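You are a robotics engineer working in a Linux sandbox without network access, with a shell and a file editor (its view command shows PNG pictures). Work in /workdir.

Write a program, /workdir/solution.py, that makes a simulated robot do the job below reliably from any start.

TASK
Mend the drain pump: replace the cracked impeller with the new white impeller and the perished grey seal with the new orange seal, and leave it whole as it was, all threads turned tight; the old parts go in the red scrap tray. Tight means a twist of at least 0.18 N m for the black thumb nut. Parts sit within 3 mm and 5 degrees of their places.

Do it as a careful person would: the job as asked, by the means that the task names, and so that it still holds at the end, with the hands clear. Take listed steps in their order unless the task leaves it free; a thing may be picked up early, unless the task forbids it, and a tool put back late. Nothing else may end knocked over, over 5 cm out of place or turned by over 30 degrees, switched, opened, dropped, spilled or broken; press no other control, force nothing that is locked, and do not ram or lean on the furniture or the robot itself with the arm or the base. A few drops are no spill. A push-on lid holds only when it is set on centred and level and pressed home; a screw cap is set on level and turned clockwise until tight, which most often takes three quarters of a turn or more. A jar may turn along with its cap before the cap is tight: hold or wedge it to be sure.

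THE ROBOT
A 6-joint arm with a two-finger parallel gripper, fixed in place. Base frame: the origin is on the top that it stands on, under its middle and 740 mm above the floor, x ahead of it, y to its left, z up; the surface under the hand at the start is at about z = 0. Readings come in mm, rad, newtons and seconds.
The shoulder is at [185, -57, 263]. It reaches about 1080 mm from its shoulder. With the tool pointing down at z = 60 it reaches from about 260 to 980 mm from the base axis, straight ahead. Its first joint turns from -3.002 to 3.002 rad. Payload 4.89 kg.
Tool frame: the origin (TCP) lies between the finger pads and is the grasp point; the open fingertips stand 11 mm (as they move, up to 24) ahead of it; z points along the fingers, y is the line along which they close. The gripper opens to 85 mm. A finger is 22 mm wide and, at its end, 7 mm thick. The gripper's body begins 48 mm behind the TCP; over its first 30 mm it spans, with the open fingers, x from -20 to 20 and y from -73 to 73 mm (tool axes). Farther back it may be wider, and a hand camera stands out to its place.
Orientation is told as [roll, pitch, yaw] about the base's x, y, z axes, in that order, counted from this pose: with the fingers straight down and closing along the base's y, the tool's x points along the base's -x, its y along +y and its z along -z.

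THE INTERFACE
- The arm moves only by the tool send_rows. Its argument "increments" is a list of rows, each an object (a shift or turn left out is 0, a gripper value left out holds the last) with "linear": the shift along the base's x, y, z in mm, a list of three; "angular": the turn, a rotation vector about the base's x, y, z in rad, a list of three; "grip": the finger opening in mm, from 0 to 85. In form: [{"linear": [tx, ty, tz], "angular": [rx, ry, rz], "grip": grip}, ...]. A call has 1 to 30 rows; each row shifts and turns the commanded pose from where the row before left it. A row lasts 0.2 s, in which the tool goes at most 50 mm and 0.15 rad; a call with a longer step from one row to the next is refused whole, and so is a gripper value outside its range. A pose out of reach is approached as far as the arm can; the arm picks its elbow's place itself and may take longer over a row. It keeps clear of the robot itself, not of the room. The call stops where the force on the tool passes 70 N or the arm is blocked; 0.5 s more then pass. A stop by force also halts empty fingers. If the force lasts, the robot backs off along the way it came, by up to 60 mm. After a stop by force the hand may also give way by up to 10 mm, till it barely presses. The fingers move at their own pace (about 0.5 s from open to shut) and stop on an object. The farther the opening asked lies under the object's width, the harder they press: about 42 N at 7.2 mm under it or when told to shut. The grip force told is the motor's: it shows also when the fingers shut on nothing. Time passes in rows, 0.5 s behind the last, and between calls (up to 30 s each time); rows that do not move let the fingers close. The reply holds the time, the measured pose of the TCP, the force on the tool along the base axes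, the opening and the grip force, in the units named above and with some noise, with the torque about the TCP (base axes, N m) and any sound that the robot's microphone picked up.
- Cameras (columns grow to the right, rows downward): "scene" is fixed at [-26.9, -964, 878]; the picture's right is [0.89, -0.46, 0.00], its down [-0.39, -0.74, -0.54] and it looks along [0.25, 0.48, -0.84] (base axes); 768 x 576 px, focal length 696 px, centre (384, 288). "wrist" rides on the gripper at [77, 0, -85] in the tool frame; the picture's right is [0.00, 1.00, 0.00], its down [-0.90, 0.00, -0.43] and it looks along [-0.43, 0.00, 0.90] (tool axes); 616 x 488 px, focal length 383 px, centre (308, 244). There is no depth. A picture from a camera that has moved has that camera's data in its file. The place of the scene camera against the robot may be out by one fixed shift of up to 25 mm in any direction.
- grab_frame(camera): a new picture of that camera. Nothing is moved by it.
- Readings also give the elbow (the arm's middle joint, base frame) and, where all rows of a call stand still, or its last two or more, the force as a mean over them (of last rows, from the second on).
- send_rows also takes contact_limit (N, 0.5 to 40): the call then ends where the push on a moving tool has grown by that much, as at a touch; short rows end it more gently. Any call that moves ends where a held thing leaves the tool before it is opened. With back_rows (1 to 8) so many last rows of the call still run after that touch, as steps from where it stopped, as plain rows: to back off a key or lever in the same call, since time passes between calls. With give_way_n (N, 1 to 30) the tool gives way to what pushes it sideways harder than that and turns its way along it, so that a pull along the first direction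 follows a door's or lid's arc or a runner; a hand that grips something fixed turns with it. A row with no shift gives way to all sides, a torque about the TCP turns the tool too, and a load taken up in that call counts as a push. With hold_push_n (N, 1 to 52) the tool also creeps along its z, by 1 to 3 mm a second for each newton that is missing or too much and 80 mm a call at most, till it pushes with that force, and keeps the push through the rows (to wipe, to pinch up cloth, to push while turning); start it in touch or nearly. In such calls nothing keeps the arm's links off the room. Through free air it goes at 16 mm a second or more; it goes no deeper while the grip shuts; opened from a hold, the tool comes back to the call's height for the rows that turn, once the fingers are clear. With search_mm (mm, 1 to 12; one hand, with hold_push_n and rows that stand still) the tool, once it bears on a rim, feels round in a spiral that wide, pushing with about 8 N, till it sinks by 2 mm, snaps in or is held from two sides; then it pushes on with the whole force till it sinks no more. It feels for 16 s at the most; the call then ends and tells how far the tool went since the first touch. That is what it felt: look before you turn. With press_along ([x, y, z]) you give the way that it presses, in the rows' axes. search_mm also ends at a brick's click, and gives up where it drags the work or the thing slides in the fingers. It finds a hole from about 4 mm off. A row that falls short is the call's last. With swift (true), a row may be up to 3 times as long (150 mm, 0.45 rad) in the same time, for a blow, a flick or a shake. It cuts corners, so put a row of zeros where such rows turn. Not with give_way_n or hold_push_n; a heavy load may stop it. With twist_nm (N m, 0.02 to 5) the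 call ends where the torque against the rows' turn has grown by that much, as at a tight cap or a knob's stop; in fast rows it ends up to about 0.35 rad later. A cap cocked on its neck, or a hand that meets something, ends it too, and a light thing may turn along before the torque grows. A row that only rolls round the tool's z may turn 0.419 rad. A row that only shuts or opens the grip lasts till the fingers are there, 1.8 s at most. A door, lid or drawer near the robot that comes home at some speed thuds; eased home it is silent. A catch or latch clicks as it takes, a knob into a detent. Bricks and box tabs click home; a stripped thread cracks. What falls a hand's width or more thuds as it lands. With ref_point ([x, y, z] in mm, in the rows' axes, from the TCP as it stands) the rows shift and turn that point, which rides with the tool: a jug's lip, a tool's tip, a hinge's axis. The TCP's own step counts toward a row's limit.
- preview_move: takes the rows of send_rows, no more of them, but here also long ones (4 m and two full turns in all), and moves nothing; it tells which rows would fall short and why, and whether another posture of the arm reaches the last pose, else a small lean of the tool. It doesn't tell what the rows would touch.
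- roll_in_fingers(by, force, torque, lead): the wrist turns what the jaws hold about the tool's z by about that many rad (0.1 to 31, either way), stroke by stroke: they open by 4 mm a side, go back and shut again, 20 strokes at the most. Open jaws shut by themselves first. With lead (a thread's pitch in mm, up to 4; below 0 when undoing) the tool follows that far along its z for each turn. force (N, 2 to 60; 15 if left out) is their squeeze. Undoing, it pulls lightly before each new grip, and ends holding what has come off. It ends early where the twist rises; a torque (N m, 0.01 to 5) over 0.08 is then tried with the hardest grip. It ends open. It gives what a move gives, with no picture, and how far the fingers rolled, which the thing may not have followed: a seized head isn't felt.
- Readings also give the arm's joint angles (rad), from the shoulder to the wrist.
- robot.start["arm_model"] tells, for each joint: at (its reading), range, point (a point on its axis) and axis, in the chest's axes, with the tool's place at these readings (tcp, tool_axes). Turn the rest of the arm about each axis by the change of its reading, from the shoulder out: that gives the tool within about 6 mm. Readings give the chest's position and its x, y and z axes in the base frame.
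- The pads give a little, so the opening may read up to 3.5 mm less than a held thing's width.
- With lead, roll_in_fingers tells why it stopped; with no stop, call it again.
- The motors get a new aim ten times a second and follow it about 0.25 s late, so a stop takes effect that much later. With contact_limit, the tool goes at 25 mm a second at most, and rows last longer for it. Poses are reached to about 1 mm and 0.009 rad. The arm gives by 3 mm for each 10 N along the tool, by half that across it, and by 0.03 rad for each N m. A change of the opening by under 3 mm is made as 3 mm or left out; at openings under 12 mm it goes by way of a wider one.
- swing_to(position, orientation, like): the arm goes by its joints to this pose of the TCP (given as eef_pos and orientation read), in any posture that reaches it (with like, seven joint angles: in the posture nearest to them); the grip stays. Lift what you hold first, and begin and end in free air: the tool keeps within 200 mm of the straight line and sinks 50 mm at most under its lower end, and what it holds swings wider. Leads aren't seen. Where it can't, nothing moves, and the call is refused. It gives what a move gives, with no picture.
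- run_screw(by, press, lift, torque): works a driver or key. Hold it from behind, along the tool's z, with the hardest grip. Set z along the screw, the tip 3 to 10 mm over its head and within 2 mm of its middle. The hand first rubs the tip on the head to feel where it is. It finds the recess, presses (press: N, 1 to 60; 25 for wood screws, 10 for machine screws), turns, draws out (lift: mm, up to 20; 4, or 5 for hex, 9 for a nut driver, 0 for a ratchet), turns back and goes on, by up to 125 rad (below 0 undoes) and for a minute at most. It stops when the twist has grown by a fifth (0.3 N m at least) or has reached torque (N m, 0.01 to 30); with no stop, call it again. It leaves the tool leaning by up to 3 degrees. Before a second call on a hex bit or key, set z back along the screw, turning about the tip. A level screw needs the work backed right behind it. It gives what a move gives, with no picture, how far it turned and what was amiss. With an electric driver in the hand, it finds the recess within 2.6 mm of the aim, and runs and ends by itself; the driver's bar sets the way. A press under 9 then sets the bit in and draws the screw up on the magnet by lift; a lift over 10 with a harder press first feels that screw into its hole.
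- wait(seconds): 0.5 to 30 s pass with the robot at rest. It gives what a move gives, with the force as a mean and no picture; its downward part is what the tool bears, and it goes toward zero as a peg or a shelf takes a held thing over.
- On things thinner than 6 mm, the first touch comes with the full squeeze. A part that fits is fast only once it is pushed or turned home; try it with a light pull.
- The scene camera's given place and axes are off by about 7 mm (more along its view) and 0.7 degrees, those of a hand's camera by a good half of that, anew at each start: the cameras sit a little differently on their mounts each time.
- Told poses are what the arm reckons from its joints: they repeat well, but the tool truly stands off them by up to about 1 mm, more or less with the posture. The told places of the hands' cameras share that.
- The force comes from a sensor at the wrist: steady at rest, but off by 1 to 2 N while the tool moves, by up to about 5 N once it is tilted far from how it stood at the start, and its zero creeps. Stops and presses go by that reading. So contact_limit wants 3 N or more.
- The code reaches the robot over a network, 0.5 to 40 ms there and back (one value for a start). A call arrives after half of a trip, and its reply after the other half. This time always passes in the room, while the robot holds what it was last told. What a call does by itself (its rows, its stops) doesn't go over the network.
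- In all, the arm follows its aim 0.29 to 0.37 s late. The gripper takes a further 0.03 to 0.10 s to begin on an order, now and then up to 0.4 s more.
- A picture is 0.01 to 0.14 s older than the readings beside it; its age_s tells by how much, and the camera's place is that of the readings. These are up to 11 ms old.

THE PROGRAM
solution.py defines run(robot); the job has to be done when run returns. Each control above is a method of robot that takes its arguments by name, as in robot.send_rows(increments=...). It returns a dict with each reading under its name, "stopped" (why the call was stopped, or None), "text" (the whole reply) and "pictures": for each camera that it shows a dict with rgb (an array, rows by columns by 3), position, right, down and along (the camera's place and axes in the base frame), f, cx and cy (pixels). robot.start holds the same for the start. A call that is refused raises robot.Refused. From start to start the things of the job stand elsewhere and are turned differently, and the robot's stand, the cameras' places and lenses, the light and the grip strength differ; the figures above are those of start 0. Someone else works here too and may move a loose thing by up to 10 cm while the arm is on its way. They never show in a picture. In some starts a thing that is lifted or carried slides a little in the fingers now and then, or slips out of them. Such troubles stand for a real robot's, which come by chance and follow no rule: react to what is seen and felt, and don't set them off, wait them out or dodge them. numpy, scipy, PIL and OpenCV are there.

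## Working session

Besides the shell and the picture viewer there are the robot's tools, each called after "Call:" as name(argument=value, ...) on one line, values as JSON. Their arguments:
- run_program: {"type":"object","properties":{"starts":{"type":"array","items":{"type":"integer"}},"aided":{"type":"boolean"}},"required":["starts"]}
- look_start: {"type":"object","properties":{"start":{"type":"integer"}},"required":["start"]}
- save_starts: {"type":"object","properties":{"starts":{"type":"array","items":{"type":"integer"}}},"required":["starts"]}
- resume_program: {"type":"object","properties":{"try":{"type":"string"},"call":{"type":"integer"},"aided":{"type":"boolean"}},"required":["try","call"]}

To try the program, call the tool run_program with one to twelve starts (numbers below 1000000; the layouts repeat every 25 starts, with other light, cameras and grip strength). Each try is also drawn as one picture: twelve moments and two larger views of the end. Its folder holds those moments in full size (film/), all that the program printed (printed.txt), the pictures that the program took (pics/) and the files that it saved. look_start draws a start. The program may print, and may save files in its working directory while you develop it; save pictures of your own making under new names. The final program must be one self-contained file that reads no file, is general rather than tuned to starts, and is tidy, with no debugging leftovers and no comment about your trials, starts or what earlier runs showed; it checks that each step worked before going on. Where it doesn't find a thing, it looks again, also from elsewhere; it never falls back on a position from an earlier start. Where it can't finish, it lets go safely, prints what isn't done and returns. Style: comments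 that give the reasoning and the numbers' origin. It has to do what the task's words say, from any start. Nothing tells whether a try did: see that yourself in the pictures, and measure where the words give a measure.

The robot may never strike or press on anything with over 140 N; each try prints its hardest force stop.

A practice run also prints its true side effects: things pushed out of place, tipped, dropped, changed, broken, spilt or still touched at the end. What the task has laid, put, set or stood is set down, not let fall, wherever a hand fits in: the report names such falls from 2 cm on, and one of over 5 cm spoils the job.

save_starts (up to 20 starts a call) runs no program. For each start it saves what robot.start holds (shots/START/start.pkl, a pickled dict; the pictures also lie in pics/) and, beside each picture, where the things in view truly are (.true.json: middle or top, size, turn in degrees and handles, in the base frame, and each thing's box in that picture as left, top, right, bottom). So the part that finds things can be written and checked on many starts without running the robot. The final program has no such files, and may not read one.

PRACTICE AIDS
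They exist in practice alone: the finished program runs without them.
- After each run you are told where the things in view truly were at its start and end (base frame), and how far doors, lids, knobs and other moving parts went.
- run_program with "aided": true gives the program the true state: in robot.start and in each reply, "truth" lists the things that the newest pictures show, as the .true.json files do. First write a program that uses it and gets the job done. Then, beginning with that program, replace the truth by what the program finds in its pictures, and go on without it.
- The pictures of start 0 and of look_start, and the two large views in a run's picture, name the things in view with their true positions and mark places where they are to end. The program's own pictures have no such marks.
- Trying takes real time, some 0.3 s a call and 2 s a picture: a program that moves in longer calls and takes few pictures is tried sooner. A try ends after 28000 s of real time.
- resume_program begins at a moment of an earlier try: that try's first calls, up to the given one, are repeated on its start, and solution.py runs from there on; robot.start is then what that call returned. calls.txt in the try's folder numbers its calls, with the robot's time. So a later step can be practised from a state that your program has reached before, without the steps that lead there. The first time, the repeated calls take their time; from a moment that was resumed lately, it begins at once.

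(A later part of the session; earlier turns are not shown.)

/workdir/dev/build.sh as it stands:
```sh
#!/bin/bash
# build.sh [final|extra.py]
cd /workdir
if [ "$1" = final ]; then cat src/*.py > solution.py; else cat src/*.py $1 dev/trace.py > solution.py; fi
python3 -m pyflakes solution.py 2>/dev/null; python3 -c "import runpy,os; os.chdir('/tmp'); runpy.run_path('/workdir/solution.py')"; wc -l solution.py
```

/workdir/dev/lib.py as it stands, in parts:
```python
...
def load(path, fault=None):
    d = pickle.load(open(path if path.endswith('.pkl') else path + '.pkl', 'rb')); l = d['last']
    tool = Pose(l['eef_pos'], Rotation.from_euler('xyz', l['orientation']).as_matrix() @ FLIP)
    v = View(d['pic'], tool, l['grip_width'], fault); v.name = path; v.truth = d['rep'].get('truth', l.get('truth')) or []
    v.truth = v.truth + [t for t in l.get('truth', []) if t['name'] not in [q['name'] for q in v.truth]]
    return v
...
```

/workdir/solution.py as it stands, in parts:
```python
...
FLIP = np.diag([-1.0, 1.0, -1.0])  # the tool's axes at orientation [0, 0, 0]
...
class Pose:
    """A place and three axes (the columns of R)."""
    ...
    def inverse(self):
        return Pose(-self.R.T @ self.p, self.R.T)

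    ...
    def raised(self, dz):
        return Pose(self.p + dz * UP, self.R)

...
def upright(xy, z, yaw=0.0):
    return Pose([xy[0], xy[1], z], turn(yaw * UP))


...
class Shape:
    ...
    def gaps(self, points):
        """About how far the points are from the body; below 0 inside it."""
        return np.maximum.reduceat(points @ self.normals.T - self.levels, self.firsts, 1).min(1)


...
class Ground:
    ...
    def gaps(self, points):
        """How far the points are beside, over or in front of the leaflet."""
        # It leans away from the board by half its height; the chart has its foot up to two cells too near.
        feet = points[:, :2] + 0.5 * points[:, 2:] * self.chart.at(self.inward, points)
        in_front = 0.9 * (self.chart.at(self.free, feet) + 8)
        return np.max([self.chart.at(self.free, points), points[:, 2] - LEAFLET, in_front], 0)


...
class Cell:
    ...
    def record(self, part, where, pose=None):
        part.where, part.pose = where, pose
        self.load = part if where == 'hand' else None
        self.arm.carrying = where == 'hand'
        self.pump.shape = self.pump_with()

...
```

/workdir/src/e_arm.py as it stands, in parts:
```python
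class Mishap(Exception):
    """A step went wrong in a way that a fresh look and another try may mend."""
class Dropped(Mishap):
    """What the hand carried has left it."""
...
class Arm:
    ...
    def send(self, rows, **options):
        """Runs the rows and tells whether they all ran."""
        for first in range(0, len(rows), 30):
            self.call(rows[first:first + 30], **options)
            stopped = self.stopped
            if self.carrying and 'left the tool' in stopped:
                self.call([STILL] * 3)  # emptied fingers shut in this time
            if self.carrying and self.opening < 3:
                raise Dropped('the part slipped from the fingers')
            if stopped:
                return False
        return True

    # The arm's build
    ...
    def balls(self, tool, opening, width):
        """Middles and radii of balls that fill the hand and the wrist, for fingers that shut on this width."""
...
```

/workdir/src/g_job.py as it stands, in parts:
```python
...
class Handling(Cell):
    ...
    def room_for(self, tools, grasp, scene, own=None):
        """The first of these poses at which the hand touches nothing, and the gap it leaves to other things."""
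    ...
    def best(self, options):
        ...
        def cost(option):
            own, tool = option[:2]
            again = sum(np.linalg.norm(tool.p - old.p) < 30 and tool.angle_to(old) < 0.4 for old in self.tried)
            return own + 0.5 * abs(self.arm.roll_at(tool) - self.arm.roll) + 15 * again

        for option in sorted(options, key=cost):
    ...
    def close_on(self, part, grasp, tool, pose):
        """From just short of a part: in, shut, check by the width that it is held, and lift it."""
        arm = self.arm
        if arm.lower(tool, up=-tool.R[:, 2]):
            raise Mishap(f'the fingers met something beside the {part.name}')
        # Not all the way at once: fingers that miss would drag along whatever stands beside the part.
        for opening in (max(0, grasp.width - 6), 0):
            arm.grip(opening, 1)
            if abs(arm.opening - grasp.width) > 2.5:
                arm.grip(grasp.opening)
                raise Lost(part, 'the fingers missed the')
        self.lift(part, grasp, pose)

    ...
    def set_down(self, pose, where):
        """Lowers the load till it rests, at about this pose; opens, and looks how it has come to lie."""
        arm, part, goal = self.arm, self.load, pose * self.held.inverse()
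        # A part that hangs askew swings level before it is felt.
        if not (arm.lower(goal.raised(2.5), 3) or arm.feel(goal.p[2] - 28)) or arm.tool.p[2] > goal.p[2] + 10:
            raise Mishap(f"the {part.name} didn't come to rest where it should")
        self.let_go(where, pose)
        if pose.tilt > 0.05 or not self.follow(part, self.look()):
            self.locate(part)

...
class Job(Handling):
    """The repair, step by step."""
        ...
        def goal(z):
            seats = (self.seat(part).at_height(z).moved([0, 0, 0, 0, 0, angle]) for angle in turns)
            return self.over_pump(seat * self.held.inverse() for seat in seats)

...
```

```bash
cd /workdir && python3 - <<'E'
import re
p='src/e_arm.py'; s=open(p).read()
s=s.replace("""                raise Dropped('the part slipped from the fingers')
            if stopped:
""","""                raise Dropped('the part slipped from the fingers')
            if 'blocked' in stopped:
                raise Mishap('the arm was blocked')
            if stopped:
""")
open(p,'w').write(s)
p='src/g_job.py'; s=open(p).read()
s=s.replace("+ 15 * again\n","+ 15 * again ** 2\n")
s=s.replace("""            raise Mishap(f'the fingers met something beside the {part.name}')
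        # Not all the way""","""            raise Mishap(f'the fingers met something beside the {part.name}')
        if np.linalg.norm(arm.tool.p - tool.p) > 3:
            raise Mishap(f"the hand doesn't get to the {part.name}")
        # Not all the way""")
s=s.replace("""        arm, part, goal = self.arm, self.load, pose * self.held.inverse()
        # A part that hangs""","""        arm, part, goal = self.arm, self.load, pose * self.held.inverse()
        # Making up for a turn in the fingers can swing a leaning hand's wrist into things.
        if goal.lean > 0.4 and not self.room_for([goal.raised(5)], self.grasp, self.scene(None))[0]:
            raise Mishap(f'the {part.name} has turned in the fingers')
        # A part that hangs""")
open(p,'w').write(s)
E
diff -r dev/src_038 src | grep -c '^[<>]'; awk 'length>120' src/*.py; dev/build.sh final; ls shots | head -30 | tr '\n' ' '; cat > /tmp/q.py <<'E'
import pickle, runpy, numpy as np
g = runpy.run_path('/workdir/solution.py'); globals().update(g)
class R: pass
r = R(); r.start = pickle.load(open('/workdir/shots/10/start.pkl','rb'))
job = Job(r); job.pump.pose = upright((232,-447),0,np.radians(-89))
for p in job.nuts+[job.chamber]: job.record(p,'loose')
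scene = job.scene(None)
for pos, ori in [([27.5,-525.7,77],[-0.005,1.052,-0.267]),([28.5,-515.7,103.6],[-0.705,1.019,-0.578]),([28.4,-516.8,105.1],[-0.805,0.984,-0.621]),([28.0,-510.9,80.1],[-0.805,0.984,-0.621])]:
    tool = Pose(pos, Rotation.from_euler('xyz', ori).as_matrix() @ FLIP)
    m, rad = job.arm.balls(tool, 45, 30.7)
    print(round(tool.lean,2), np.round(m[-5:]).tolist(), np.round(scene.gaps(m)-rad)[-5:], np.round(m[-5:,2]-rad[-5:]))
E
python3 /tmp/q.py
```

```text
86
1857 solution.py
0 1 10 11 12 13 14 15 16 17 18 19 2 20 21 22 23 24 3 4 5 6 7 8 85 9 1.05 [[187.0, -568.0, 171.0], [231.0, -580.0, 197.0], [65.0, -536.0, 194.0], [225.0, -493.0, 246.0], [91.0, -501.0, 246.0]] [29. 21. 88. 61. 83.] [121. 142. 166. 191. 191.]
1.16 [[199.0, -480.0, 179.0], [246.0, -470.0, 200.0], [75.0, -475.0, 210.0], [235.0, -373.0, 178.0], [102.0, -388.0, 178.0]] [-0. 16. 96. -6. 37.] [129. 145. 182. 123. 123.]
1.18 [[197.0, -469.0, 178.0], [243.0, -456.0, 198.0], [73.0, -467.0, 209.0], [234.0, -364.0, 161.0], [100.0, -378.0, 161.0]] [ -1.  13.  94. -24.  33.] [128. 143. 181. 106. 106.]
1.18 [[197.0, -463.0, 153.0], [243.0, -450.0, 173.0], [73.0, -461.0, 184.0], [233.0, -358.0, 136.0], [100.0, -372.0, 136.0]] [ -8.  -6.  69. -23.  23.] [103. 118. 156.  81.  81.]
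```

```bash
cd /workdir && rm -rf dev/src_044 && cp -r src dev/src_044 && dev/build.sh final && grep -c "HARNESS\|_log\|pickle" solution.py
```

```text
1857 solution.py
0
```

Call:
run_program(starts=[87,88,89,90,91,92,93,94,95,96,97,98])

```text
start 87: the program ran to its end; ended at 1029 s after 643 calls; force stops 0; side effects: none; picture: runs/044_start87/film.png
truly, at the start (base frame, mm): pump motor middle [260.0, -481.0, 70.0], turned 105.0 degrees; new orange seal middle [129.0, -652.0, 15.0], turned -85.0 degrees; grey pump chamber middle [273.0, -477.0, 110.0], turned 105.0 degrees; new white impeller middle [380.0, -464.0, 21.0], turned 71.0 degrees; black thumb nut middle [273.0, -533.0, 126.0], turned 105.0 degrees; black thumb nut middle [246.0, -429.0, 126.0], turned 105.0 degrees; perished grey seal middle [260.0, -481.0, 81.0], turned 105.0 degrees; tray top [302.0, -239.0, 13.0], turned 89.0 degrees; red scrap tray middle [302.0, -239.0, 23.0], turned 89.0 degrees; pump repair board middle [250.0, -448.0, 5.0], turned 89.0 degrees
truly, at the end (base frame, mm): pump motor middle [259.0, -481.0, 70.0], turned 105.0 degrees; grey pump chamber middle [272.0, -477.0, 110.0], turned 105.0 degrees; new white impeller middle [259.0, -481.0, 100.0], turned 15.0 degrees; black thumb nut middle [273.0, -533.0, 126.0], turned -154.0 degrees; black thumb nut middle [246.0, -428.0, 126.0], turned 62.0 degrees; cracked impeller middle [302.0, -277.0, 25.0], turned 84.0 degrees; perished grey seal middle [303.0, -211.0, 19.0], turned 120.0 degrees; tray top [302.0, -238.0, 13.0], turned 89.0 degrees; pump repair board middle [250.0, -448.0, 5.0], turned 89.0 degrees; drain pump leaflet middle [-24.0, -467.0, 133.0], turned 89.0 degrees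; red scrap tray middle [302.0, -238.0, 23.0], turned 89.0 degrees
Mishap: the fingers lost the chamber.
Mishap: the fingers lost the chamber.
The pump is mended.

start 88: the program ran to its end; ended at 885 s after 592 calls; force stops 0; side effects: none; picture: runs/044_start88/film.png
truly, at the start (base frame, mm): pump motor middle [279.0, -423.0, 70.0], turned -113.0 degrees; new orange seal middle [371.0, -241.0, 15.0], turned 9.0 degrees; grey pump chamber middle [266.0, -418.0, 110.0], turned -113.0 degrees; new white impeller middle [133.0, -392.0, 21.0], turned -17.0 degrees; black thumb nut middle [300.0, -374.0, 126.0], turned -113.0 degrees; black thumb nut middle [257.0, -473.0, 126.0], turned -113.0 degrees; tray top [226.0, -691.0, 13.0], turned -88.0 degrees; drain pump leaflet middle [547.0, -376.0, 133.0], turned -86.0 degrees
truly, at the end (base frame, mm): pump motor middle [279.0, -423.0, 70.0], turned -113.0 degrees; grey pump chamber middle [266.0, -418.0, 110.0], turned -113.0 degrees; new white impeller middle [279.0, -423.0, 100.0], turned -23.0 degrees; black thumb nut middle [300.0, -373.0, 126.0], turned -101.0 degrees; black thumb nut middle [257.0, -473.0, 126.0], turned 147.0 degrees; cracked impeller middle [227.0, -728.0, 25.0], turned -90.0 degrees; perished grey seal middle [225.0, -663.0, 19.0], turned -121.0 degrees; tray top [226.0, -691.0, 13.0], turned -88.0 degrees; pump repair board middle [270.0, -479.0, 5.0], turned -88.0 degrees; drain pump leaflet middle [547.0, -376.0, 133.0], turned -86.0 degrees; red scrap tray middle [226.0, -691.0, 23.0], turned -88.0 degrees
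The pump is mended.

start 89: the program ran to its end; ended at 1048 s after 681 calls; force stops 0; side effects: none; picture: runs/044_start89/film.png
truly, at the start (base frame, mm): pump motor middle [536.0, -176.0, 70.0], turned -58.0 degrees; new orange seal middle [490.0, -13.0, 15.0], turned -125.0 degrees; grey pump chamber middle [525.0, -183.0, 110.0], turned -58.0 degrees; new white impeller middle [281.0, -46.0, 21.0], turned -113.0 degrees; black thumb nut middle [508.0, -131.0, 126.0], turned -58.0 degrees; black thumb nut middle [565.0, -222.0, 126.0], turned -58.0 degrees; tray top [431.0, -337.0, 13.0], turned 171.0 degrees; red scrap tray middle [431.0, -337.0, 23.0], turned 171.0 degrees
truly, at the end (base frame, mm): pump motor middle [536.0, -176.0, 70.0], turned -58.0 degrees; grey pump chamber middle [524.0, -183.0, 110.0], turned -58.0 degrees; new white impeller middle [536.0, -176.0, 100.0], turned 122.0 degrees; black thumb nut middle [507.0, -130.0, 126.0], turned 25.0 degrees; black thumb nut middle [565.0, -222.0, 126.0], turned -1.0 degrees; cracked impeller middle [468.0, -343.0, 25.0], turned -30.0 degrees; perished grey seal middle [402.0, -332.0, 19.0], turned -93.0 degrees; tray top [430.0, -337.0, 13.0], turned 170.0 degrees; pump repair board middle [508.0, -218.0, 5.0], turned -48.0 degrees; drain pump leaflet middle [702.0, -7.0, 133.0], turned -50.0 degrees; red scrap tray middle [430.0, -337.0, 23.0], turned 170.0 degrees
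Mishap: the picture doesn't show the new impeller.
Mishap: the picture doesn't show the second thumb nut.
The pump is mended.

start 90: the program ran to its end; ended at 1003 s after 623 calls; force stops 0; side effects: none; picture: runs/044_start90/film.png
truly, at the start (base frame, mm): pump motor middle [168.0, -510.0, 70.0], turned -84.0 degrees; new orange seal middle [320.0, -468.0, 15.0], turned 127.0 degrees; grey pump chamber middle [154.0, -512.0, 110.0], turned -84.0 degrees; new white impeller middle [174.0, -244.0, 21.0], turned 98.0 degrees; black thumb nut middle [162.0, -457.0, 126.0], turned -84.0 degrees; black thumb nut middle [174.0, -564.0, 126.0], turned -84.0 degrees; cracked impeller middle [168.0, -510.0, 100.0], turned -84.0 degrees; tray top [175.0, -702.0, 13.0], turned -91.0 degrees; pump repair board middle [230.0, -493.0, 5.0], turned -91.0 degrees; drain pump leaflet middle [516.0, -439.0, 133.0], turned -93.0 degrees; red scrap tray middle [175.0, -702.0, 23.0], turned -91.0 degrees
truly, at the end (base frame, mm): pump motor middle [168.0, -510.0, 70.0], turned -84.0 degrees; grey pump chamber middle [154.0, -512.0, 110.0], turned -84.0 degrees; new white impeller middle [168.0, -510.0, 100.0], turned 97.0 degrees; black thumb nut middle [162.0, -457.0, 126.0], turned 68.0 degrees; black thumb nut middle [174.0, -564.0, 126.0], turned 58.0 degrees; cracked impeller middle [175.0, -740.0, 25.0], turned -90.0 degrees; perished grey seal middle [175.0, -675.0, 19.0], turned -97.0 degrees; tray top [175.0, -702.0, 13.0], turned -91.0 degrees; pump repair board middle [230.0, -493.0, 5.0], turned -91.0 degrees; red scrap tray middle [175.0, -702.0, 23.0], turned -91.0 degrees; drain pump leaflet middle [516.0, -439.0, 133.0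], turned -93.0 degrees
Mishap: the fingers lost the second thumb nut.
The pump is mended.

start 91: the program ran to its end; ended at 915 s after 603 calls; force stops 0; side effects: none; picture: runs/044_start91/film.png
truly, at the start (base frame, mm): pump motor middle [550.0, -291.0, 70.0], turned -45.0 degrees; new orange seal middle [423.0, -89.0, 15.0], turned -151.0 degrees; grey pump chamber middle [540.0, -301.0, 110.0], turned -45.0 degrees; new white impeller middle [450.0, -405.0, 21.0], turned 30.0 degrees; black thumb nut middle [511.0, -253.0, 126.0], turned -45.0 degrees; black thumb nut middle [588.0, -329.0, 126.0], turned -45.0 degrees; cracked impeller middle [550.0, -291.0, 100.0], turned -45.0 degrees; perished grey seal middle [550.0, -291.0, 81.0], turned -45.0 degrees; tray top [586.0, -503.0, 13.0], turned -46.0 degrees; pump repair board middle [477.0, -317.0, 5.0], turned -46.0 degrees; red scrap tray middle [586.0, -503.0, 23.0], turned -46.0 degrees; drain pump leaflet middle [630.0, -69.0, 133.0], turned -47.0 degrees
truly, at the end (base frame, mm): pump motor middle [550.0, -291.0, 70.0], turned -45.0 degrees; grey pump chamber middle [541.0, -300.0, 110.0], turned -44.0 degrees; new white impeller middle [550.0, -291.0, 100.0], turned 45.0 degrees; black thumb nut middle [512.0, -253.0, 126.0], turned 89.0 degrees; black thumb nut middle [589.0, -329.0, 126.0], turned -80.0 degrees; cracked impeller middle [614.0, -531.0, 25.0], turned -60.0 degrees; perished grey seal middle [567.0, -484.0, 19.0], turned -61.0 degrees; tray top [587.0, -503.0, 13.0], turned -46.0 degrees; pump repair board middle [477.0, -317.0, 5.0], turned -46.0 degrees; drain pump leaflet middle [630.0, -69.0, 133.0], turned -47.0 degrees; red scrap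 tray middle [587.0, -503.0, 23.0], turned -46.0 degrees
The pump is mended.

start 92: the program ran to its end; ended at 893 s after 602 calls; force stops 0; side effects: none; picture: runs/044_start92/film.png
truly, at the start (base frame, mm): pump motor middle [346.0, -428.0, 70.0], turned -115.0 degrees; new orange seal middle [419.0, -228.0, 15.0], turned 43.0 degrees; grey pump chamber middle [334.0, -423.0, 110.0], turned -115.0 degrees; new white impeller middle [319.0, -199.0, 21.0], turned 173.0 degrees; black thumb nut middle [369.0, -379.0, 126.0], turned -115.0 degrees; black thumb nut middle [323.0, -477.0, 126.0], turned -115.0 degrees; tray top [297.0, -689.0, 13.0], turned -85.0 degrees
truly, at the end (base frame, mm): pump motor middle [346.0, -429.0, 70.0], turned -115.0 degrees; grey pump chamber middle [335.0, -424.0, 110.0], turned -115.0 degrees; new white impeller middle [346.0, -429.0, 100.0], turned 155.0 degrees; black thumb nut middle [369.0, -380.0, 126.0], turned -139.0 degrees; black thumb nut middle [324.0, -477.0, 126.0], turned 143.0 degrees; cracked impeller middle [300.0, -728.0, 25.0], turned -90.0 degrees; perished grey seal middle [294.0, -662.0, 19.0], turned -120.0 degrees; tray top [297.0, -689.0, 13.0], turned -85.0 degrees; pump repair board middle [330.0, -476.0, 5.0], turned -85.0 degrees; drain pump leaflet middle [595.0, -424.0, 133.0], turned -85.0 degrees; red scrap tray middle [297.0, -689.0, 23.0], turned -85.0 degrees
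The pump is mended.

start 93: the program ran to its end; ended at 921 s after 599 calls; force stops 0; side effects: none; picture: runs/044_start93/film.png
truly, at the start (base frame, mm): pump motor middle [325.0, -405.0, 70.0], turned -106.0 degrees; new orange seal middle [410.0, -201.0, 15.0], turned 89.0 degrees; grey pump chamber middle [312.0, -401.0, 110.0], turned -106.0 degrees; new white impeller middle [296.0, -192.0, 21.0], turned 110.0 degrees; black thumb nut middle [341.0, -353.0, 126.0], turned -106.0 degrees; black thumb nut middle [310.0, -457.0, 126.0], turned -106.0 degrees; cracked impeller middle [325.0, -405.0, 100.0], turned -106.0 degrees; tray top [275.0, -672.0, 13.0], turned -86.0 degrees; drain pump leaflet middle [575.0, -409.0, 133.0], turned -86.0 degrees; pump repair board middle [310.0, -458.0, 5.0], turned -86.0 degrees
truly, at the end (base frame, mm): pump motor middle [326.0, -405.0, 70.0], turned -106.0 degrees; grey pump chamber middle [313.0, -401.0, 110.0], turned -106.0 degrees; new white impeller middle [326.0, -405.0, 100.0], turned 74.0 degrees; black thumb nut middle [341.0, -353.0, 126.0], turned -113.0 degrees; black thumb nut middle [310.0, -457.0, 126.0], turned 156.0 degrees; cracked impeller middle [278.0, -710.0, 25.0], turned -90.0 degrees; perished grey seal middle [273.0, -645.0, 19.0], turned -119.0 degrees; tray top [275.0, -672.0, 13.0], turned -86.0 degrees; pump repair board middle [310.0, -458.0, 5.0], turned -86.0 degrees; drain pump leaflet middle [575.0, -409.0, 133.0], turned -86.0 degrees; red scrap tray middle [275.0, -672.0, 23.0], turned -86.0 degrees
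The pump is mended.

start 94: the program ran to its end; ended at 930 s after 593 calls; force stops 0; side effects: none; picture: runs/044_start94/film.png
truly, at the start (base frame, mm): pump motor middle [322.0, -537.0, 70.0], turned -64.0 degrees; new orange seal middle [403.0, -336.0, 15.0], turned -66.0 degrees; grey pump chamber middle [310.0, -543.0, 110.0], turned -64.0 degrees; new white impeller middle [211.0, -377.0, 21.0], turned 148.0 degrees; black thumb nut middle [298.0, -489.0, 126.0], turned -64.0 degrees; black thumb nut middle [346.0, -586.0, 126.0], turned -64.0 degrees; perished grey seal middle [322.0, -537.0, 81.0], turned -64.0 degrees; tray top [275.0, -747.0, 13.0], turned -86.0 degrees; drain pump leaflet middle [577.0, -444.0, 133.0], turned -86.0 degrees; pump repair board middle [311.0, -534.0, 5.0], turned -86.0 degrees
truly, at the end (base frame, mm): pump motor middle [322.0, -537.0, 70.0], turned -64.0 degrees; grey pump chamber middle [311.0, -543.0, 110.0], turned -64.0 degrees; new white impeller middle [322.0, -537.0, 100.0], turned 116.0 degrees; black thumb nut middle [299.0, -488.0, 126.0], turned 94.0 degrees; black thumb nut middle [346.0, -586.0, 126.0], turned 78.0 degrees; cracked impeller middle [277.0, -785.0, 25.0], turned -90.0 degrees; perished grey seal middle [274.0, -720.0, 19.0], turned -60.0 degrees; tray top [275.0, -747.0, 13.0], turned -86.0 degrees; pump repair board middle [311.0, -534.0, 5.0], turned -86.0 degrees; drain pump leaflet middle [577.0, -444.0, 133.0], turned -86.0 degrees; red scrap tray middle [275.0, -747.0, 23.0], turned -86.0 degrees
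The pump is mended.

start 95: the program ran to its end; ended at 914 s after 618 calls; force stops 0; side effects: none; picture: runs/044_start95/film.png
truly, at the start (base frame, mm): pump motor middle [294.0, -434.0, 70.0], turned -72.0 degrees; new orange seal middle [306.0, -228.0, 15.0], turned 84.0 degrees; grey pump chamber middle [281.0, -438.0, 110.0], turned -72.0 degrees; new white impeller middle [145.0, -518.0, 21.0], turned 17.0 degrees; black thumb nut middle [277.0, -382.0, 126.0], turned -72.0 degrees; black thumb nut middle [310.0, -485.0, 126.0], turned -72.0 degrees; cracked impeller middle [294.0, -434.0, 100.0], turned -72.0 degrees; perished grey seal middle [294.0, -434.0, 81.0], turned -72.0 degrees; tray top [242.0, -628.0, 13.0], turned 9.0 degrees; drain pump leaflet middle [547.0, -398.0, 133.0], turned -86.0 degrees; pump repair board middle [283.0, -482.0, 5.0], turned -86.0 degrees
truly, at the end (base frame, mm): pump motor middle [294.0, -434.0, 70.0], turned -73.0 degrees; grey pump chamber middle [282.0, -438.0, 110.0], turned -73.0 degrees; new white impeller middle [294.0, -434.0, 100.0], turned 17.0 degrees; black thumb nut middle [278.0, -382.0, 126.0], turned 141.0 degrees; black thumb nut middle [310.0, -485.0, 126.0], turned 75.0 degrees; cracked impeller middle [206.0, -634.0, 25.0], turned 0.0 degrees; perished grey seal middle [270.0, -624.0, 19.0], turned -31.0 degrees; tray top [242.0, -628.0, 13.0], turned 9.0 degrees; pump repair board middle [283.0, -482.0, 5.0], turned -86.0 degrees; drain pump leaflet middle [547.0, -398.0, 133.0], turned -86.0 degrees; red scrap tray middle [242.0, -628.0, 23.0], turned 9.0 degrees
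The pump is mended.

start 96: the program ran to its end; ended at 930 s after 598 calls; force stops 0; side effects: none; picture: runs/044_start96/film.png
truly, at the start (base frame, mm): pump motor middle [325.0, -413.0, 70.0], turned -94.0 degrees; new orange seal middle [338.0, -198.0, 15.0], turned 42.0 degrees; grey pump chamber middle [312.0, -412.0, 110.0], turned -94.0 degrees; new white impeller middle [156.0, -445.0, 21.0], turned 16.0 degrees; black thumb nut middle [329.0, -359.0, 126.0], turned -94.0 degrees; black thumb nut middle [322.0, -467.0, 126.0], turned -94.0 degrees; cracked impeller middle [325.0, -413.0, 100.0], turned -94.0 degrees; tray top [255.0, -664.0, 13.0], turned -86.0 degrees; drain pump leaflet middle [573.0, -425.0, 133.0], turned -84.0 degrees; pump repair board middle [292.0, -451.0, 5.0], turned -86.0 degrees
truly, at the end (base frame, mm): pump motor middle [325.0, -413.0, 70.0], turned -94.0 degrees; grey pump chamber middle [311.0, -412.0, 110.0], turned -94.0 degrees; new white impeller middle [325.0, -413.0, 100.0], turned -5.0 degrees; black thumb nut middle [329.0, -359.0, 126.0], turned -106.0 degrees; black thumb nut middle [321.0, -467.0, 126.0], turned -67.0 degrees; cracked impeller middle [257.0, -703.0, 25.0], turned -90.0 degrees; perished grey seal middle [253.0, -637.0, 19.0], turned -120.0 degrees; tray top [255.0, -664.0, 13.0], turned -86.0 degrees; pump repair board middle [292.0, -451.0, 5.0], turned -86.0 degrees; drain pump leaflet middle [573.0, -425.0, 133.0], turned -84.0 degrees; red scrap tray middle [255.0, -664.0, 23.0], turned -86.0 degrees
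Mishap: the picture doesn't show the first thumb nut.
The pump is mended.

start 97: the program ran to its end; ended at 937 s after 594 calls; force stops 0; side effects: none; picture: runs/044_start97/film.png
truly, at the start (base frame, mm): pump motor middle [352.0, -441.0, 70.0], turned -137.0 degrees; new orange seal middle [342.0, -235.0, 15.0], turned 11.0 degrees; grey pump chamber middle [343.0, -431.0, 110.0], turned -137.0 degrees; new white impeller middle [202.0, -406.0, 21.0], turned 112.0 degrees; black thumb nut middle [391.0, -404.0, 126.0], turned -137.0 degrees; black thumb nut middle [313.0, -478.0, 126.0], turned -137.0 degrees; tray top [301.0, -668.0, 13.0], turned -85.0 degrees; drain pump leaflet middle [609.0, -371.0, 133.0], turned -86.0 degrees
truly, at the end (base frame, mm): pump motor middle [352.0, -441.0, 70.0], turned -137.0 degrees; grey pump chamber middle [342.0, -431.0, 110.0], turned -137.0 degrees; new white impeller middle [352.0, -441.0, 100.0], turned 133.0 degrees; black thumb nut middle [391.0, -404.0, 126.0], turned 173.0 degrees; black thumb nut middle [312.0, -478.0, 126.0], turned 76.0 degrees; cracked impeller middle [304.0, -707.0, 25.0], turned -89.0 degrees; perished grey seal middle [297.0, -641.0, 19.0], turned -153.0 degrees; tray top [301.0, -669.0, 13.0], turned -85.0 degrees; pump repair board middle [331.0, -455.0, 5.0], turned -85.0 degrees; drain pump leaflet middle [609.0, -371.0, 133.0], turned -86.0 degrees; red scrap tray middle [301.0, -669.0, 23.0], turned -85.0 degrees
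Mishap: the picture doesn't show the first thumb nut.
The pump is mended.

start 98: the program ran to its end; ended at 911 s after 577 calls; force stops 0; side effects: none; picture: runs/044_start98/film.png
truly, at the start (base frame, mm): pump motor middle [262.0, -445.0, 70.0], turned -98.0 degrees; new orange seal middle [359.0, -282.0, 15.0], turned -151.0 degrees; grey pump chamber middle [249.0, -443.0, 110.0], turned -98.0 degrees; new white impeller middle [306.0, -154.0, 21.0], turned -22.0 degrees; black thumb nut middle [269.0, -392.0, 126.0], turned -98.0 degrees; black thumb nut middle [255.0, -499.0, 126.0], turned -98.0 degrees; tray top [192.0, -641.0, 13.0], turned -93.0 degrees; drain pump leaflet middle [541.0, -468.0, 133.0], turned -97.0 degrees
truly, at the end (base frame, mm): pump motor middle [263.0, -445.0, 70.0], turned -98.0 degrees; grey pump chamber middle [250.0, -444.0, 110.0], turned -98.0 degrees; new white impeller middle [263.0, -445.0, 100.0], turned -8.0 degrees; black thumb nut middle [270.0, -392.0, 126.0], turned 6.0 degrees; black thumb nut middle [255.0, -499.0, 126.0], turned 166.0 degrees; cracked impeller middle [190.0, -679.0, 25.0], turned -90.0 degrees; perished grey seal middle [194.0, -614.0, 19.0], turned -120.0 degrees; tray top [192.0, -642.0, 13.0], turned -93.0 degrees; pump repair board middle [254.0, -435.0, 5.0], turned -93.0 degrees; drain pump leaflet middle [541.0, -468.0, 133.0], turned -97.0 degrees; red scrap tray middle [192.0, -642.0, 23.0], turned -93.0 degrees
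The pump is mended.
```

View /workdir/runs/044_start87/film.png

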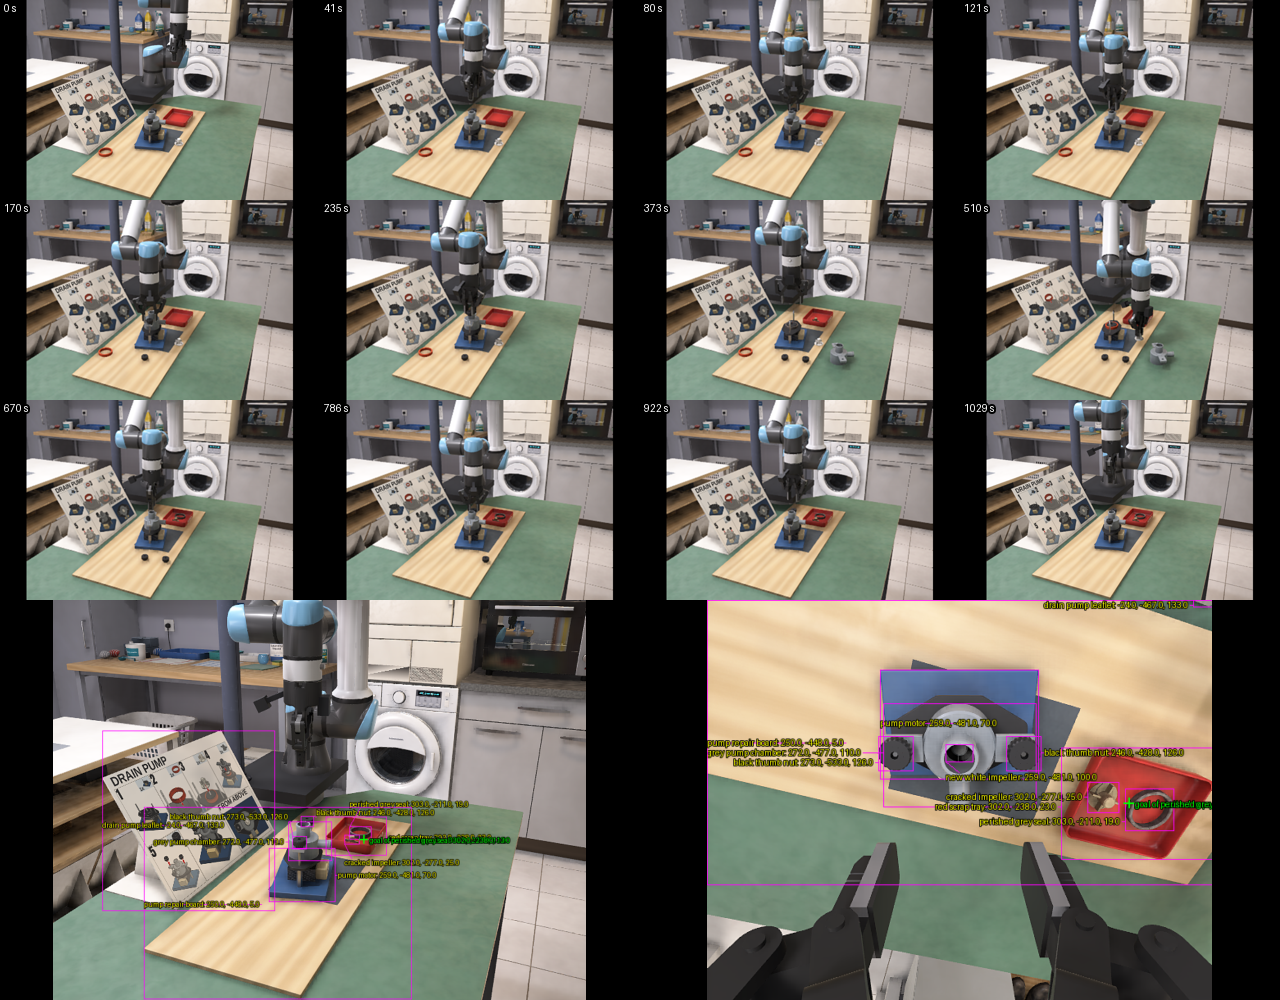

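```bash
cd /workdir && cat dev/h3.py && cat dev/h1.py
```

```text
# ---- harness: drops the chamber tipped, twice, and lets the job recover ----
import random
def _drop(self, rng):
    arm, part = self.arm, self.chamber
    if part.where == 'pump': self.lift_off(part)
    elif part.where == 'loose': self.pick_up(part)
    arm.rise(self.clear())
    place = self.free_places()[0][:2]; s = rng.uniform(0.3, 1.0)
    xy = self.pump.pose.p[:2] * (1 - s) + place * s
    for _ in range(10):
        goal = arm.rolled(xy, self.clear() + 5, rng.uniform(-2.3, 2.3), rng.choice([0.5, 0.7, 0.9, -0.5]))
        if arm.reaches(goal, self.clear()): break
    arm.travel(goal, self.clear())
    arm.carrying = False; arm.grip(85, 3); arm.grip(0)
    print('HARNESS drop call', _N[0]); _log('HARNESS drop')
    self.record(part, 'loose', arm.tool * self.held)
Job.drop = _drop
def _steps(self):
    yield 'find', self.calibrate, ()
    for part in self.nuts: yield 'nut', self.put_aside, (part,)
    rng = random.Random(repr(self.robot.start['eef_pos']) + str(int(self.robot.start['pictures']['scene']['rgb'].sum())))
    for k in range(3):
        yield 'drop', self.drop, (rng,)
        yield 'locate', self.locate, (self.chamber,)
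        yield 'tilt', lambda: print('tilt %.2f' % (self.chamber.pose.tilt if self.chamber.pose else 0)), ()
        yield 'fit', self.put_on, (self.chamber,)
Job.steps = _steps

# ---- harness: lets go of the load at random moments ----
import random
_SALT = 2
_H = dict(rng=None, left=None, seen=set(), drops=0)
_lift0 = Handling.lift
def lift(self, part, grasp, pose):
    if _H['rng'] is None: _H['rng'] = random.Random(repr((np.round(self.pump.pose.p / 20), self.robot.start['eef_pos'], _SALT)))
    key = (part.name, self.new_seal.where == 'pump'); first = key not in _H['seen']; _H['seen'].add(key)
    _H['left'] = _H['rng'].randint(4, 38) if _H['rng'].random() < (0.55 if first else 0.05) else None
    return _lift0(self, part, grasp, pose)
Handling.lift = lift
_call0 = Arm.call
def _call(self, rows, **options):
    if self.carrying and _H['left'] is not None and 'hold_push_n' not in options and rows[0].get('linear'):
        k = _H['left']
        if k < len(rows):
            _H['left'] = None; rows = [dict(r) for r in rows[:k + 3]] + [{}]
            rows[k]['grip'] = min(85, self.opening + 12)
            print('HARNESS drop', _JOB[0].load.name, 'call', _N[0]); _log('HARNESS drop')
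            _call0(self, rows[:30], **options); stopped = self.stopped
            _call0(self, [{'grip': 0}, {}]); self.stopped = stopped or 'the held thing left the tool'
            return
        _H['left'] -= len(rows)
    _call0(self, rows, **options)
Arm.call = _call
_steps0 = Job.steps
Job.steps = lambda self: [s for s in _steps0(self) if not s[0].startswith(('tighten', 'check'))]
Job.run_down = lambda self, nut: self.reach_nut(nut, -ROLL) and None
```

```bash
cd /workdir && cp solution.py dev/final_044.py && dev/build.sh dev/h3.py
```

```text
1962 solution.py
```

Call:
run_program(starts=[10,8,85,3,12,16,20,22], aided=true)

```text
start 10: the program ran to its end; ended at 2231 s after 834 calls; force stops 0; side effects: none; picture: runs/045_start10/film.png
truly, at the start (base frame, mm): pump motor middle [232.0, -447.0, 70.0], turned -89.0 degrees; new orange seal middle [368.0, -440.0, 15.0], turned -121.0 degrees; grey pump chamber middle [218.0, -448.0, 110.0], turned -89.0 degrees; new white impeller middle [400.0, -210.0, 21.0], turned 61.0 degrees; black thumb nut middle [231.0, -393.0, 126.0], turned -89.0 degrees; black thumb nut middle [233.0, -501.0, 126.0], turned -89.0 degrees; tray top [211.0, -691.0, 13.0], turned -91.0 degrees; red scrap tray middle [211.0, -691.0, 23.0], turned -91.0 degrees; pump repair board middle [266.0, -482.0, 5.0], turned -91.0 degrees
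truly, at the end (base frame, mm): pump motor middle [232.0, -447.0, 70.0], turned -89.0 degrees; new orange seal middle [368.0, -440.0, 15.0], turned -121.0 degrees; grey pump chamber middle [20.0, -295.0, 28.0], turned -93.0 degrees; new white impeller middle [400.0, -210.0, 21.0], turned 61.0 degrees; black thumb nut middle [344.0, -583.0, 18.0], turned 34.0 degrees; black thumb nut middle [349.0, -318.0, 18.0], turned -146.0 degrees; cracked impeller middle [232.0, -447.0, 100.0], turned -89.0 degrees; perished grey seal middle [232.0, -447.0, 81.0], turned -89.0 degrees; tray top [211.0, -691.0, 13.0], turned -91.0 degrees; pump repair board middle [266.0, -482.0, 5.0], turned -91.0 degrees
HARNESS drop call 161
tilt 1.12
HARNESS drop call 265
Mishap: the hand didn't get down to its place.
Mishap: the hand didn't get down to its place.
Mishap: the hand didn't get down to its place.
Mishap: the hand didn't get down to its place.
Mishap: the hand didn't get down to its place.
Mishap: the hand didn't get down to its place.
Mishap: the hand didn't get down to its place.
Mishap: the hand didn't get down to its place.
Stopped: the hand didn't get down to its place. Not done: locate; tilt; fit; drop; locate; tilt; fit.
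t 2231 wall 5023 cpu 1109 calls 834

start 8: the program ran to its end; ended at 627 s after 354 calls; force stops 0; side effects: wp chamber was dropped, not set down; picture: runs/045_start8/film.png
truly, at the start (base frame, mm): pump motor middle [238.0, -534.0, 70.0], turned -107.0 degrees; new orange seal middle [322.0, -377.0, 15.0], turned 37.0 degrees; grey pump chamber middle [225.0, -530.0, 110.0], turned -107.0 degrees; new white impeller middle [143.0, -309.0, 21.0], turned 140.0 degrees; black thumb nut middle [254.0, -482.0, 126.0], turned -107.0 degrees; black thumb nut middle [222.0, -586.0, 126.0], turned -107.0 degrees; cracked impeller middle [238.0, -534.0, 100.0], turned -107.0 degrees; perished grey seal middle [238.0, -534.0, 81.0], turned -107.0 degrees; tray top [155.0, -746.0, 13.0], turned -93.0 degrees; pump repair board middle [216.0, -539.0, 5.0], turned -93.0 degrees; drain pump leaflet middle [498.0, -458.0, 133.0], turned -92.0 degrees
truly, at the end (base frame, mm): pump motor middle [238.0, -534.0, 70.0], turned -107.0 degrees; new orange seal middle [332.0, -367.0, 15.0], turned 40.0 degrees; grey pump chamber middle [225.0, -531.0, 110.0], turned -107.0 degrees; new white impeller middle [143.0, -309.0, 21.0], turned 140.0 degrees; black thumb nut middle [309.0, -691.0, 18.0], turned -167.0 degrees; black thumb nut middle [137.0, -407.0, 18.0], turned -55.0 degrees; cracked impeller middle [238.0, -534.0, 100.0], turned -107.0 degrees; tray top [155.0, -746.0, 13.0], turned -93.0 degrees; pump repair board middle [216.0, -539.0, 5.0], turned -93.0 degrees; drain pump leaflet middle [498.0, -458.0, 133.0], turned -92.0 degrees; red scrap tray middle [155.0, -746.0, 23.0], turned -93.0 degrees
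Mishap: the fingers lost the second thumb nut.
HARNESS drop call 180
tilt 0.00
HARNESS drop call 241
tilt 0.00
HARNESS drop call 305
tilt 0.00
The pump is mended.
t 627 wall 1539 cpu 49 calls 354

start 85: the program ran to its end; ended at 632 s after 449 calls; force stops 0; side effects: wp chamber was dropped, not set down; picture: runs/045_start85/film.png
truly, at the start (base frame, mm): pump motor middle [232.0, -447.0, 70.0], turned -89.0 degrees; new orange seal middle [368.0, -440.0, 15.0], turned -121.0 degrees; grey pump chamber middle [218.0, -448.0, 110.0], turned -89.0 degrees; new white impeller middle [400.0, -210.0, 21.0], turned 61.0 degrees; black thumb nut middle [231.0, -393.0, 126.0], turned -89.0 degrees; black thumb nut middle [233.0, -501.0, 126.0], turned -89.0 degrees; perished grey seal middle [232.0, -447.0, 81.0], turned -89.0 degrees; tray top [211.0, -691.0, 13.0], turned -91.0 degrees; pump repair board middle [266.0, -482.0, 5.0], turned -91.0 degrees
truly, at the end (base frame, mm): pump motor middle [232.0, -447.0, 70.0], turned -89.0 degrees; new orange seal middle [368.0, -440.0, 15.0], turned -121.0 degrees; grey pump chamber middle [218.0, -446.0, 110.0], turned -88.0 degrees; new white impeller middle [400.0, -210.0, 21.0], turned 61.0 degrees; black thumb nut middle [344.0, -579.0, 18.0], turned -176.0 degrees; black thumb nut middle [347.0, -319.0, 18.0], turned -175.0 degrees; cracked impeller middle [232.0, -447.0, 100.0], turned -89.0 degrees; tray top [211.0, -691.0, 13.0], turned -91.0 degrees; pump repair board middle [266.0, -482.0, 5.0], turned -91.0 degrees; drain pump leaflet middle [535.0, -458.0, 133.0], turned -91.0 degrees; red scrap tray middle [211.0, -691.0, 23.0], turned -91.0 degrees
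HARNESS drop call 164
tilt 0.00
HARNESS drop call 345
tilt 0.00
HARNESS drop call 403
tilt 0.29
The pump is mended.
t 632 wall 1626 cpu 53 calls 449

start 3: the program ran to its end; ended at 1372 s after 513 calls; force stops 0; side effects: wp chamber on the floor; picture: runs/045_start3/film.png
truly, at the start (base frame, mm): pump motor middle [266.0, -504.0, 70.0], turned -108.0 degrees; new orange seal middle [340.0, -340.0, 15.0], turned -110.0 degrees; grey pump chamber middle [253.0, -500.0, 110.0], turned -108.0 degrees; new white impeller middle [190.0, -361.0, 21.0], turned -116.0 degrees; black thumb nut middle [283.0, -452.0, 126.0], turned -108.0 degrees; black thumb nut middle [250.0, -555.0, 126.0], turned -108.0 degrees; tray top [216.0, -738.0, 13.0], turned -94.0 degrees
truly, at the end (base frame, mm): pump motor middle [266.0, -504.0, 70.0], turned -108.0 degrees; new orange seal middle [340.0, -339.0, 15.0], turned -110.0 degrees; new white impeller middle [190.0, -361.0, 21.0], turned -116.0 degrees; black thumb nut middle [103.0, -428.0, 9.0], turned -62.0 degrees; black thumb nut middle [356.0, -646.0, 18.0], turned 142.0 degrees; cracked impeller middle [266.0, -504.0, 100.0], turned -108.0 degrees; perished grey seal middle [266.0, -504.0, 81.0], turned -108.0 degrees; tray top [216.0, -738.0, 13.0], turned -94.0 degrees; pump repair board middle [282.0, -533.0, 5.0], turned -94.0 degrees
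HARNESS drop call 168
Mishap: the hand didn't get down to its place.
Mishap: the hand didn't get down to its place.
Mishap: the hand didn't get down to its place.
Mishap: the hand didn't get down to its place.
Mishap: the hand didn't get down to its place.
Mishap: the hand didn't get down to its place.
Mishap: the hand didn't get down to its place.
Mishap: the hand didn't get down to its place.
Stopped: the hand didn't get down to its place. Not done: locate; tilt; fit; drop; locate; tilt; fit; drop; locate; tilt; fit.
t 1372 wall 3126 cpu 636 calls 513

start 12: the program ran to its end; ended at 656 s after 360 calls; force stops 0; side effects: wp chamber was dropped, not set down; picture: runs/045_start12/film.png
truly, at the start (base frame, mm): pump motor middle [260.0, -481.0, 70.0], turned 105.0 degrees; new orange seal middle [129.0, -652.0, 15.0], turned -85.0 degrees; grey pump chamber middle [273.0, -477.0, 110.0], turned 105.0 degrees; new white impeller middle [380.0, -464.0, 21.0], turned 71.0 degrees; black thumb nut middle [273.0, -533.0, 126.0], turned 105.0 degrees; black thumb nut middle [246.0, -429.0, 126.0], turned 105.0 degrees; cracked impeller middle [260.0, -481.0, 100.0], turned 105.0 degrees; tray top [302.0, -238.0, 13.0], turned 89.0 degrees; pump repair board middle [250.0, -448.0, 5.0], turned 89.0 degrees; red scrap tray middle [302.0, -238.0, 23.0], turned 89.0 degrees; drain pump leaflet middle [-24.0, -467.0, 133.0], turned 89.0 degrees
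truly, at the end (base frame, mm): pump motor middle [260.0, -481.0, 70.0], turned 105.0 degrees; new orange seal middle [129.0, -652.0, 15.0], turned -85.0 degrees; grey pump chamber middle [273.0, -477.0, 110.0], turned 105.0 degrees; new white impeller middle [380.0, -464.0, 21.0], turned 71.0 degrees; black thumb nut middle [258.0, -584.0, 18.0], turned -120.0 degrees; black thumb nut middle [289.0, -637.0, 18.0], turned -123.0 degrees; cracked impeller middle [260.0, -481.0, 100.0], turned 105.0 degrees; tray top [302.0, -238.0, 13.0], turned 89.0 degrees; pump repair board middle [250.0, -448.0, 5.0], turned 89.0 degrees; drain pump leaflet middle [-24.0, -467.0, 133.0], turned 89.0 degrees; red scrap tray middle [302.0, -238.0, 23.0], turned 89.0 degrees
HARNESS drop call 161
tilt 0.00
HARNESS drop call 220
tilt 0.16
HARNESS drop call 279
tilt 1.57
The pump is mended.
t 656 wall 1605 cpu 55 calls 360

start 16: the program ran to its end; ended at 553 s after 321 calls; force stops 0; side effects: wp chamber was dropped, not set down; picture: runs/045_start16/film.png
truly, at the start (base frame, mm): pump motor middle [550.0, -291.0, 70.0], turned -45.0 degrees; new orange seal middle [423.0, -89.0, 15.0], turned -151.0 degrees; grey pump chamber middle [540.0, -300.0, 110.0], turned -45.0 degrees; new white impeller middle [450.0, -405.0, 21.0], turned 30.0 degrees; black thumb nut middle [511.0, -253.0, 126.0], turned -45.0 degrees; black thumb nut middle [588.0, -329.0, 126.0], turned -45.0 degrees; cracked impeller middle [550.0, -291.0, 100.0], turned -45.0 degrees; tray top [586.0, -503.0, 13.0], turned -46.0 degrees; drain pump leaflet middle [630.0, -69.0, 133.0], turned -47.0 degrees; pump repair board middle [477.0, -317.0, 5.0], turned -46.0 degrees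; red scrap tray middle [586.0, -503.0, 23.0], turned -46.0 degrees
truly, at the end (base frame, mm): pump motor middle [550.0, -291.0, 70.0], turned -45.0 degrees; new orange seal middle [423.0, -89.0, 15.0], turned -151.0 degrees; grey pump chamber middle [540.0, -300.0, 110.0], turned -45.0 degrees; new white impeller middle [453.0, -409.0, 21.0], turned 58.0 degrees; black thumb nut middle [426.0, -191.0, 18.0], turned 66.0 degrees; black thumb nut middle [675.0, -388.0, 18.0], turned 67.0 degrees; cracked impeller middle [550.0, -291.0, 100.0], turned -45.0 degrees; tray top [586.0, -503.0, 13.0], turned -46.0 degrees; pump repair board middle [477.0, -317.0, 5.0], turned -46.0 degrees; drain pump leaflet middle [630.0, -69.0, 133.0], turned -47.0 degrees; red scrap tray middle [586.0, -503.0, 23.0], turned -46.0 degrees
HARNESS drop call 160
tilt 0.00
HARNESS drop call 218
tilt 0.00
HARNESS drop call 276
tilt 0.00
The pump is mended.
t 553 wall 1375 cpu 42 calls 321

start 20: the program ran to its end; ended at 2053 s after 888 calls; force stops 0; side effects: wp chamber on the floor; picture: runs/045_start20/film.png
truly, at the start (base frame, mm): pump motor middle [294.0, -434.0, 70.0], turned -72.0 degrees; new orange seal middle [306.0, -228.0, 15.0], turned 84.0 degrees; grey pump chamber middle [281.0, -438.0, 110.0], turned -72.0 degrees; new white impeller middle [145.0, -518.0, 21.0], turned 17.0 degrees; black thumb nut middle [277.0, -382.0, 126.0], turned -72.0 degrees; black thumb nut middle [310.0, -485.0, 126.0], turned -72.0 degrees; tray top [242.0, -628.0, 13.0], turned 9.0 degrees; drain pump leaflet middle [547.0, -398.0, 133.0], turned -86.0 degrees
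truly, at the end (base frame, mm): pump motor middle [294.0, -434.0, 70.0], turned -72.0 degrees; new white impeller middle [145.0, -518.0, 21.0], turned 17.0 degrees; black thumb nut middle [379.0, -571.0, 18.0], turned 155.0 degrees; black thumb nut middle [141.0, -402.0, 18.0], turned 6.0 degrees; cracked impeller middle [294.0, -434.0, 100.0], turned -72.0 degrees; perished grey seal middle [294.0, -434.0, 81.0], turned -72.0 degrees; tray top [242.0, -628.0, 13.0], turned 9.0 degrees; pump repair board middle [283.0, -482.0, 5.0], turned -86.0 degrees; red scrap tray middle [242.0, -628.0, 23.0], turned 9.0 degrees
HARNESS drop call 159
Mishap: the hand didn't get down to its place.
Mishap: the hand didn't get down to its place.
Mishap: the hand didn't get down to its place.
Mishap: the hand didn't get down to its place.
Mishap: the hand didn't get down to its place.
Mishap: the hand didn't get down to its place.
Mishap: the hand didn't get down to its place.
Mishap: the hand didn't get down to its place.
Stopped: the hand didn't get down to its place. Not done: locate; tilt; fit; drop; locate; tilt; fit; drop; locate; tilt; fit.
t 2052 wall 4425 cpu 804 calls 888

start 22: the program ran to its end; ended at 796 s after 446 calls; force stops 0; side effects: wp chamber was dropped, not set down; picture: runs/045_start22/film.png
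truly, at the start (base frame, mm): pump motor middle [352.0, -441.0, 70.0], turned -137.0 degrees; new orange seal middle [342.0, -235.0, 15.0], turned 11.0 degrees; grey pump chamber middle [343.0, -431.0, 110.0], turned -137.0 degrees; new white impeller middle [202.0, -406.0, 21.0], turned 112.0 degrees; black thumb nut middle [391.0, -404.0, 126.0], turned -137.0 degrees; black thumb nut middle [313.0, -478.0, 126.0], turned -137.0 degrees; tray top [301.0, -668.0, 13.0], turned -85.0 degrees; red scrap tray middle [301.0, -668.0, 23.0], turned -85.0 degrees
truly, at the end (base frame, mm): pump motor middle [352.0, -441.0, 70.0], turned -136.0 degrees; new orange seal middle [342.0, -235.0, 15.0], turned 11.0 degrees; grey pump chamber middle [343.0, -430.0, 110.0], turned -136.0 degrees; new white impeller middle [198.0, -383.0, 21.0], turned 137.0 degrees; black thumb nut middle [280.0, -329.0, 18.0], turned -117.0 degrees; black thumb nut middle [432.0, -546.0, 18.0], turned -51.0 degrees; cracked impeller middle [352.0, -441.0, 100.0], turned -136.0 degrees; tray top [301.0, -668.0, 13.0], turned -85.0 degrees; pump repair board middle [331.0, -455.0, 5.0], turned -85.0 degrees; drain pump leaflet middle [609.0, -371.0, 133.0], turned -86.0 degrees; red scrap tray middle [301.0, -668.0, 23.0], turned -85.0 degrees
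HARNESS drop call 155
tilt 3.14
Mishap: the hand doesn't get to the chamber.
HARNESS drop call 339
tilt 0.35
HARNESS drop call 400
tilt 0.00
The pump is mended.
t 796 wall 1843 cpu 77 calls 446
```

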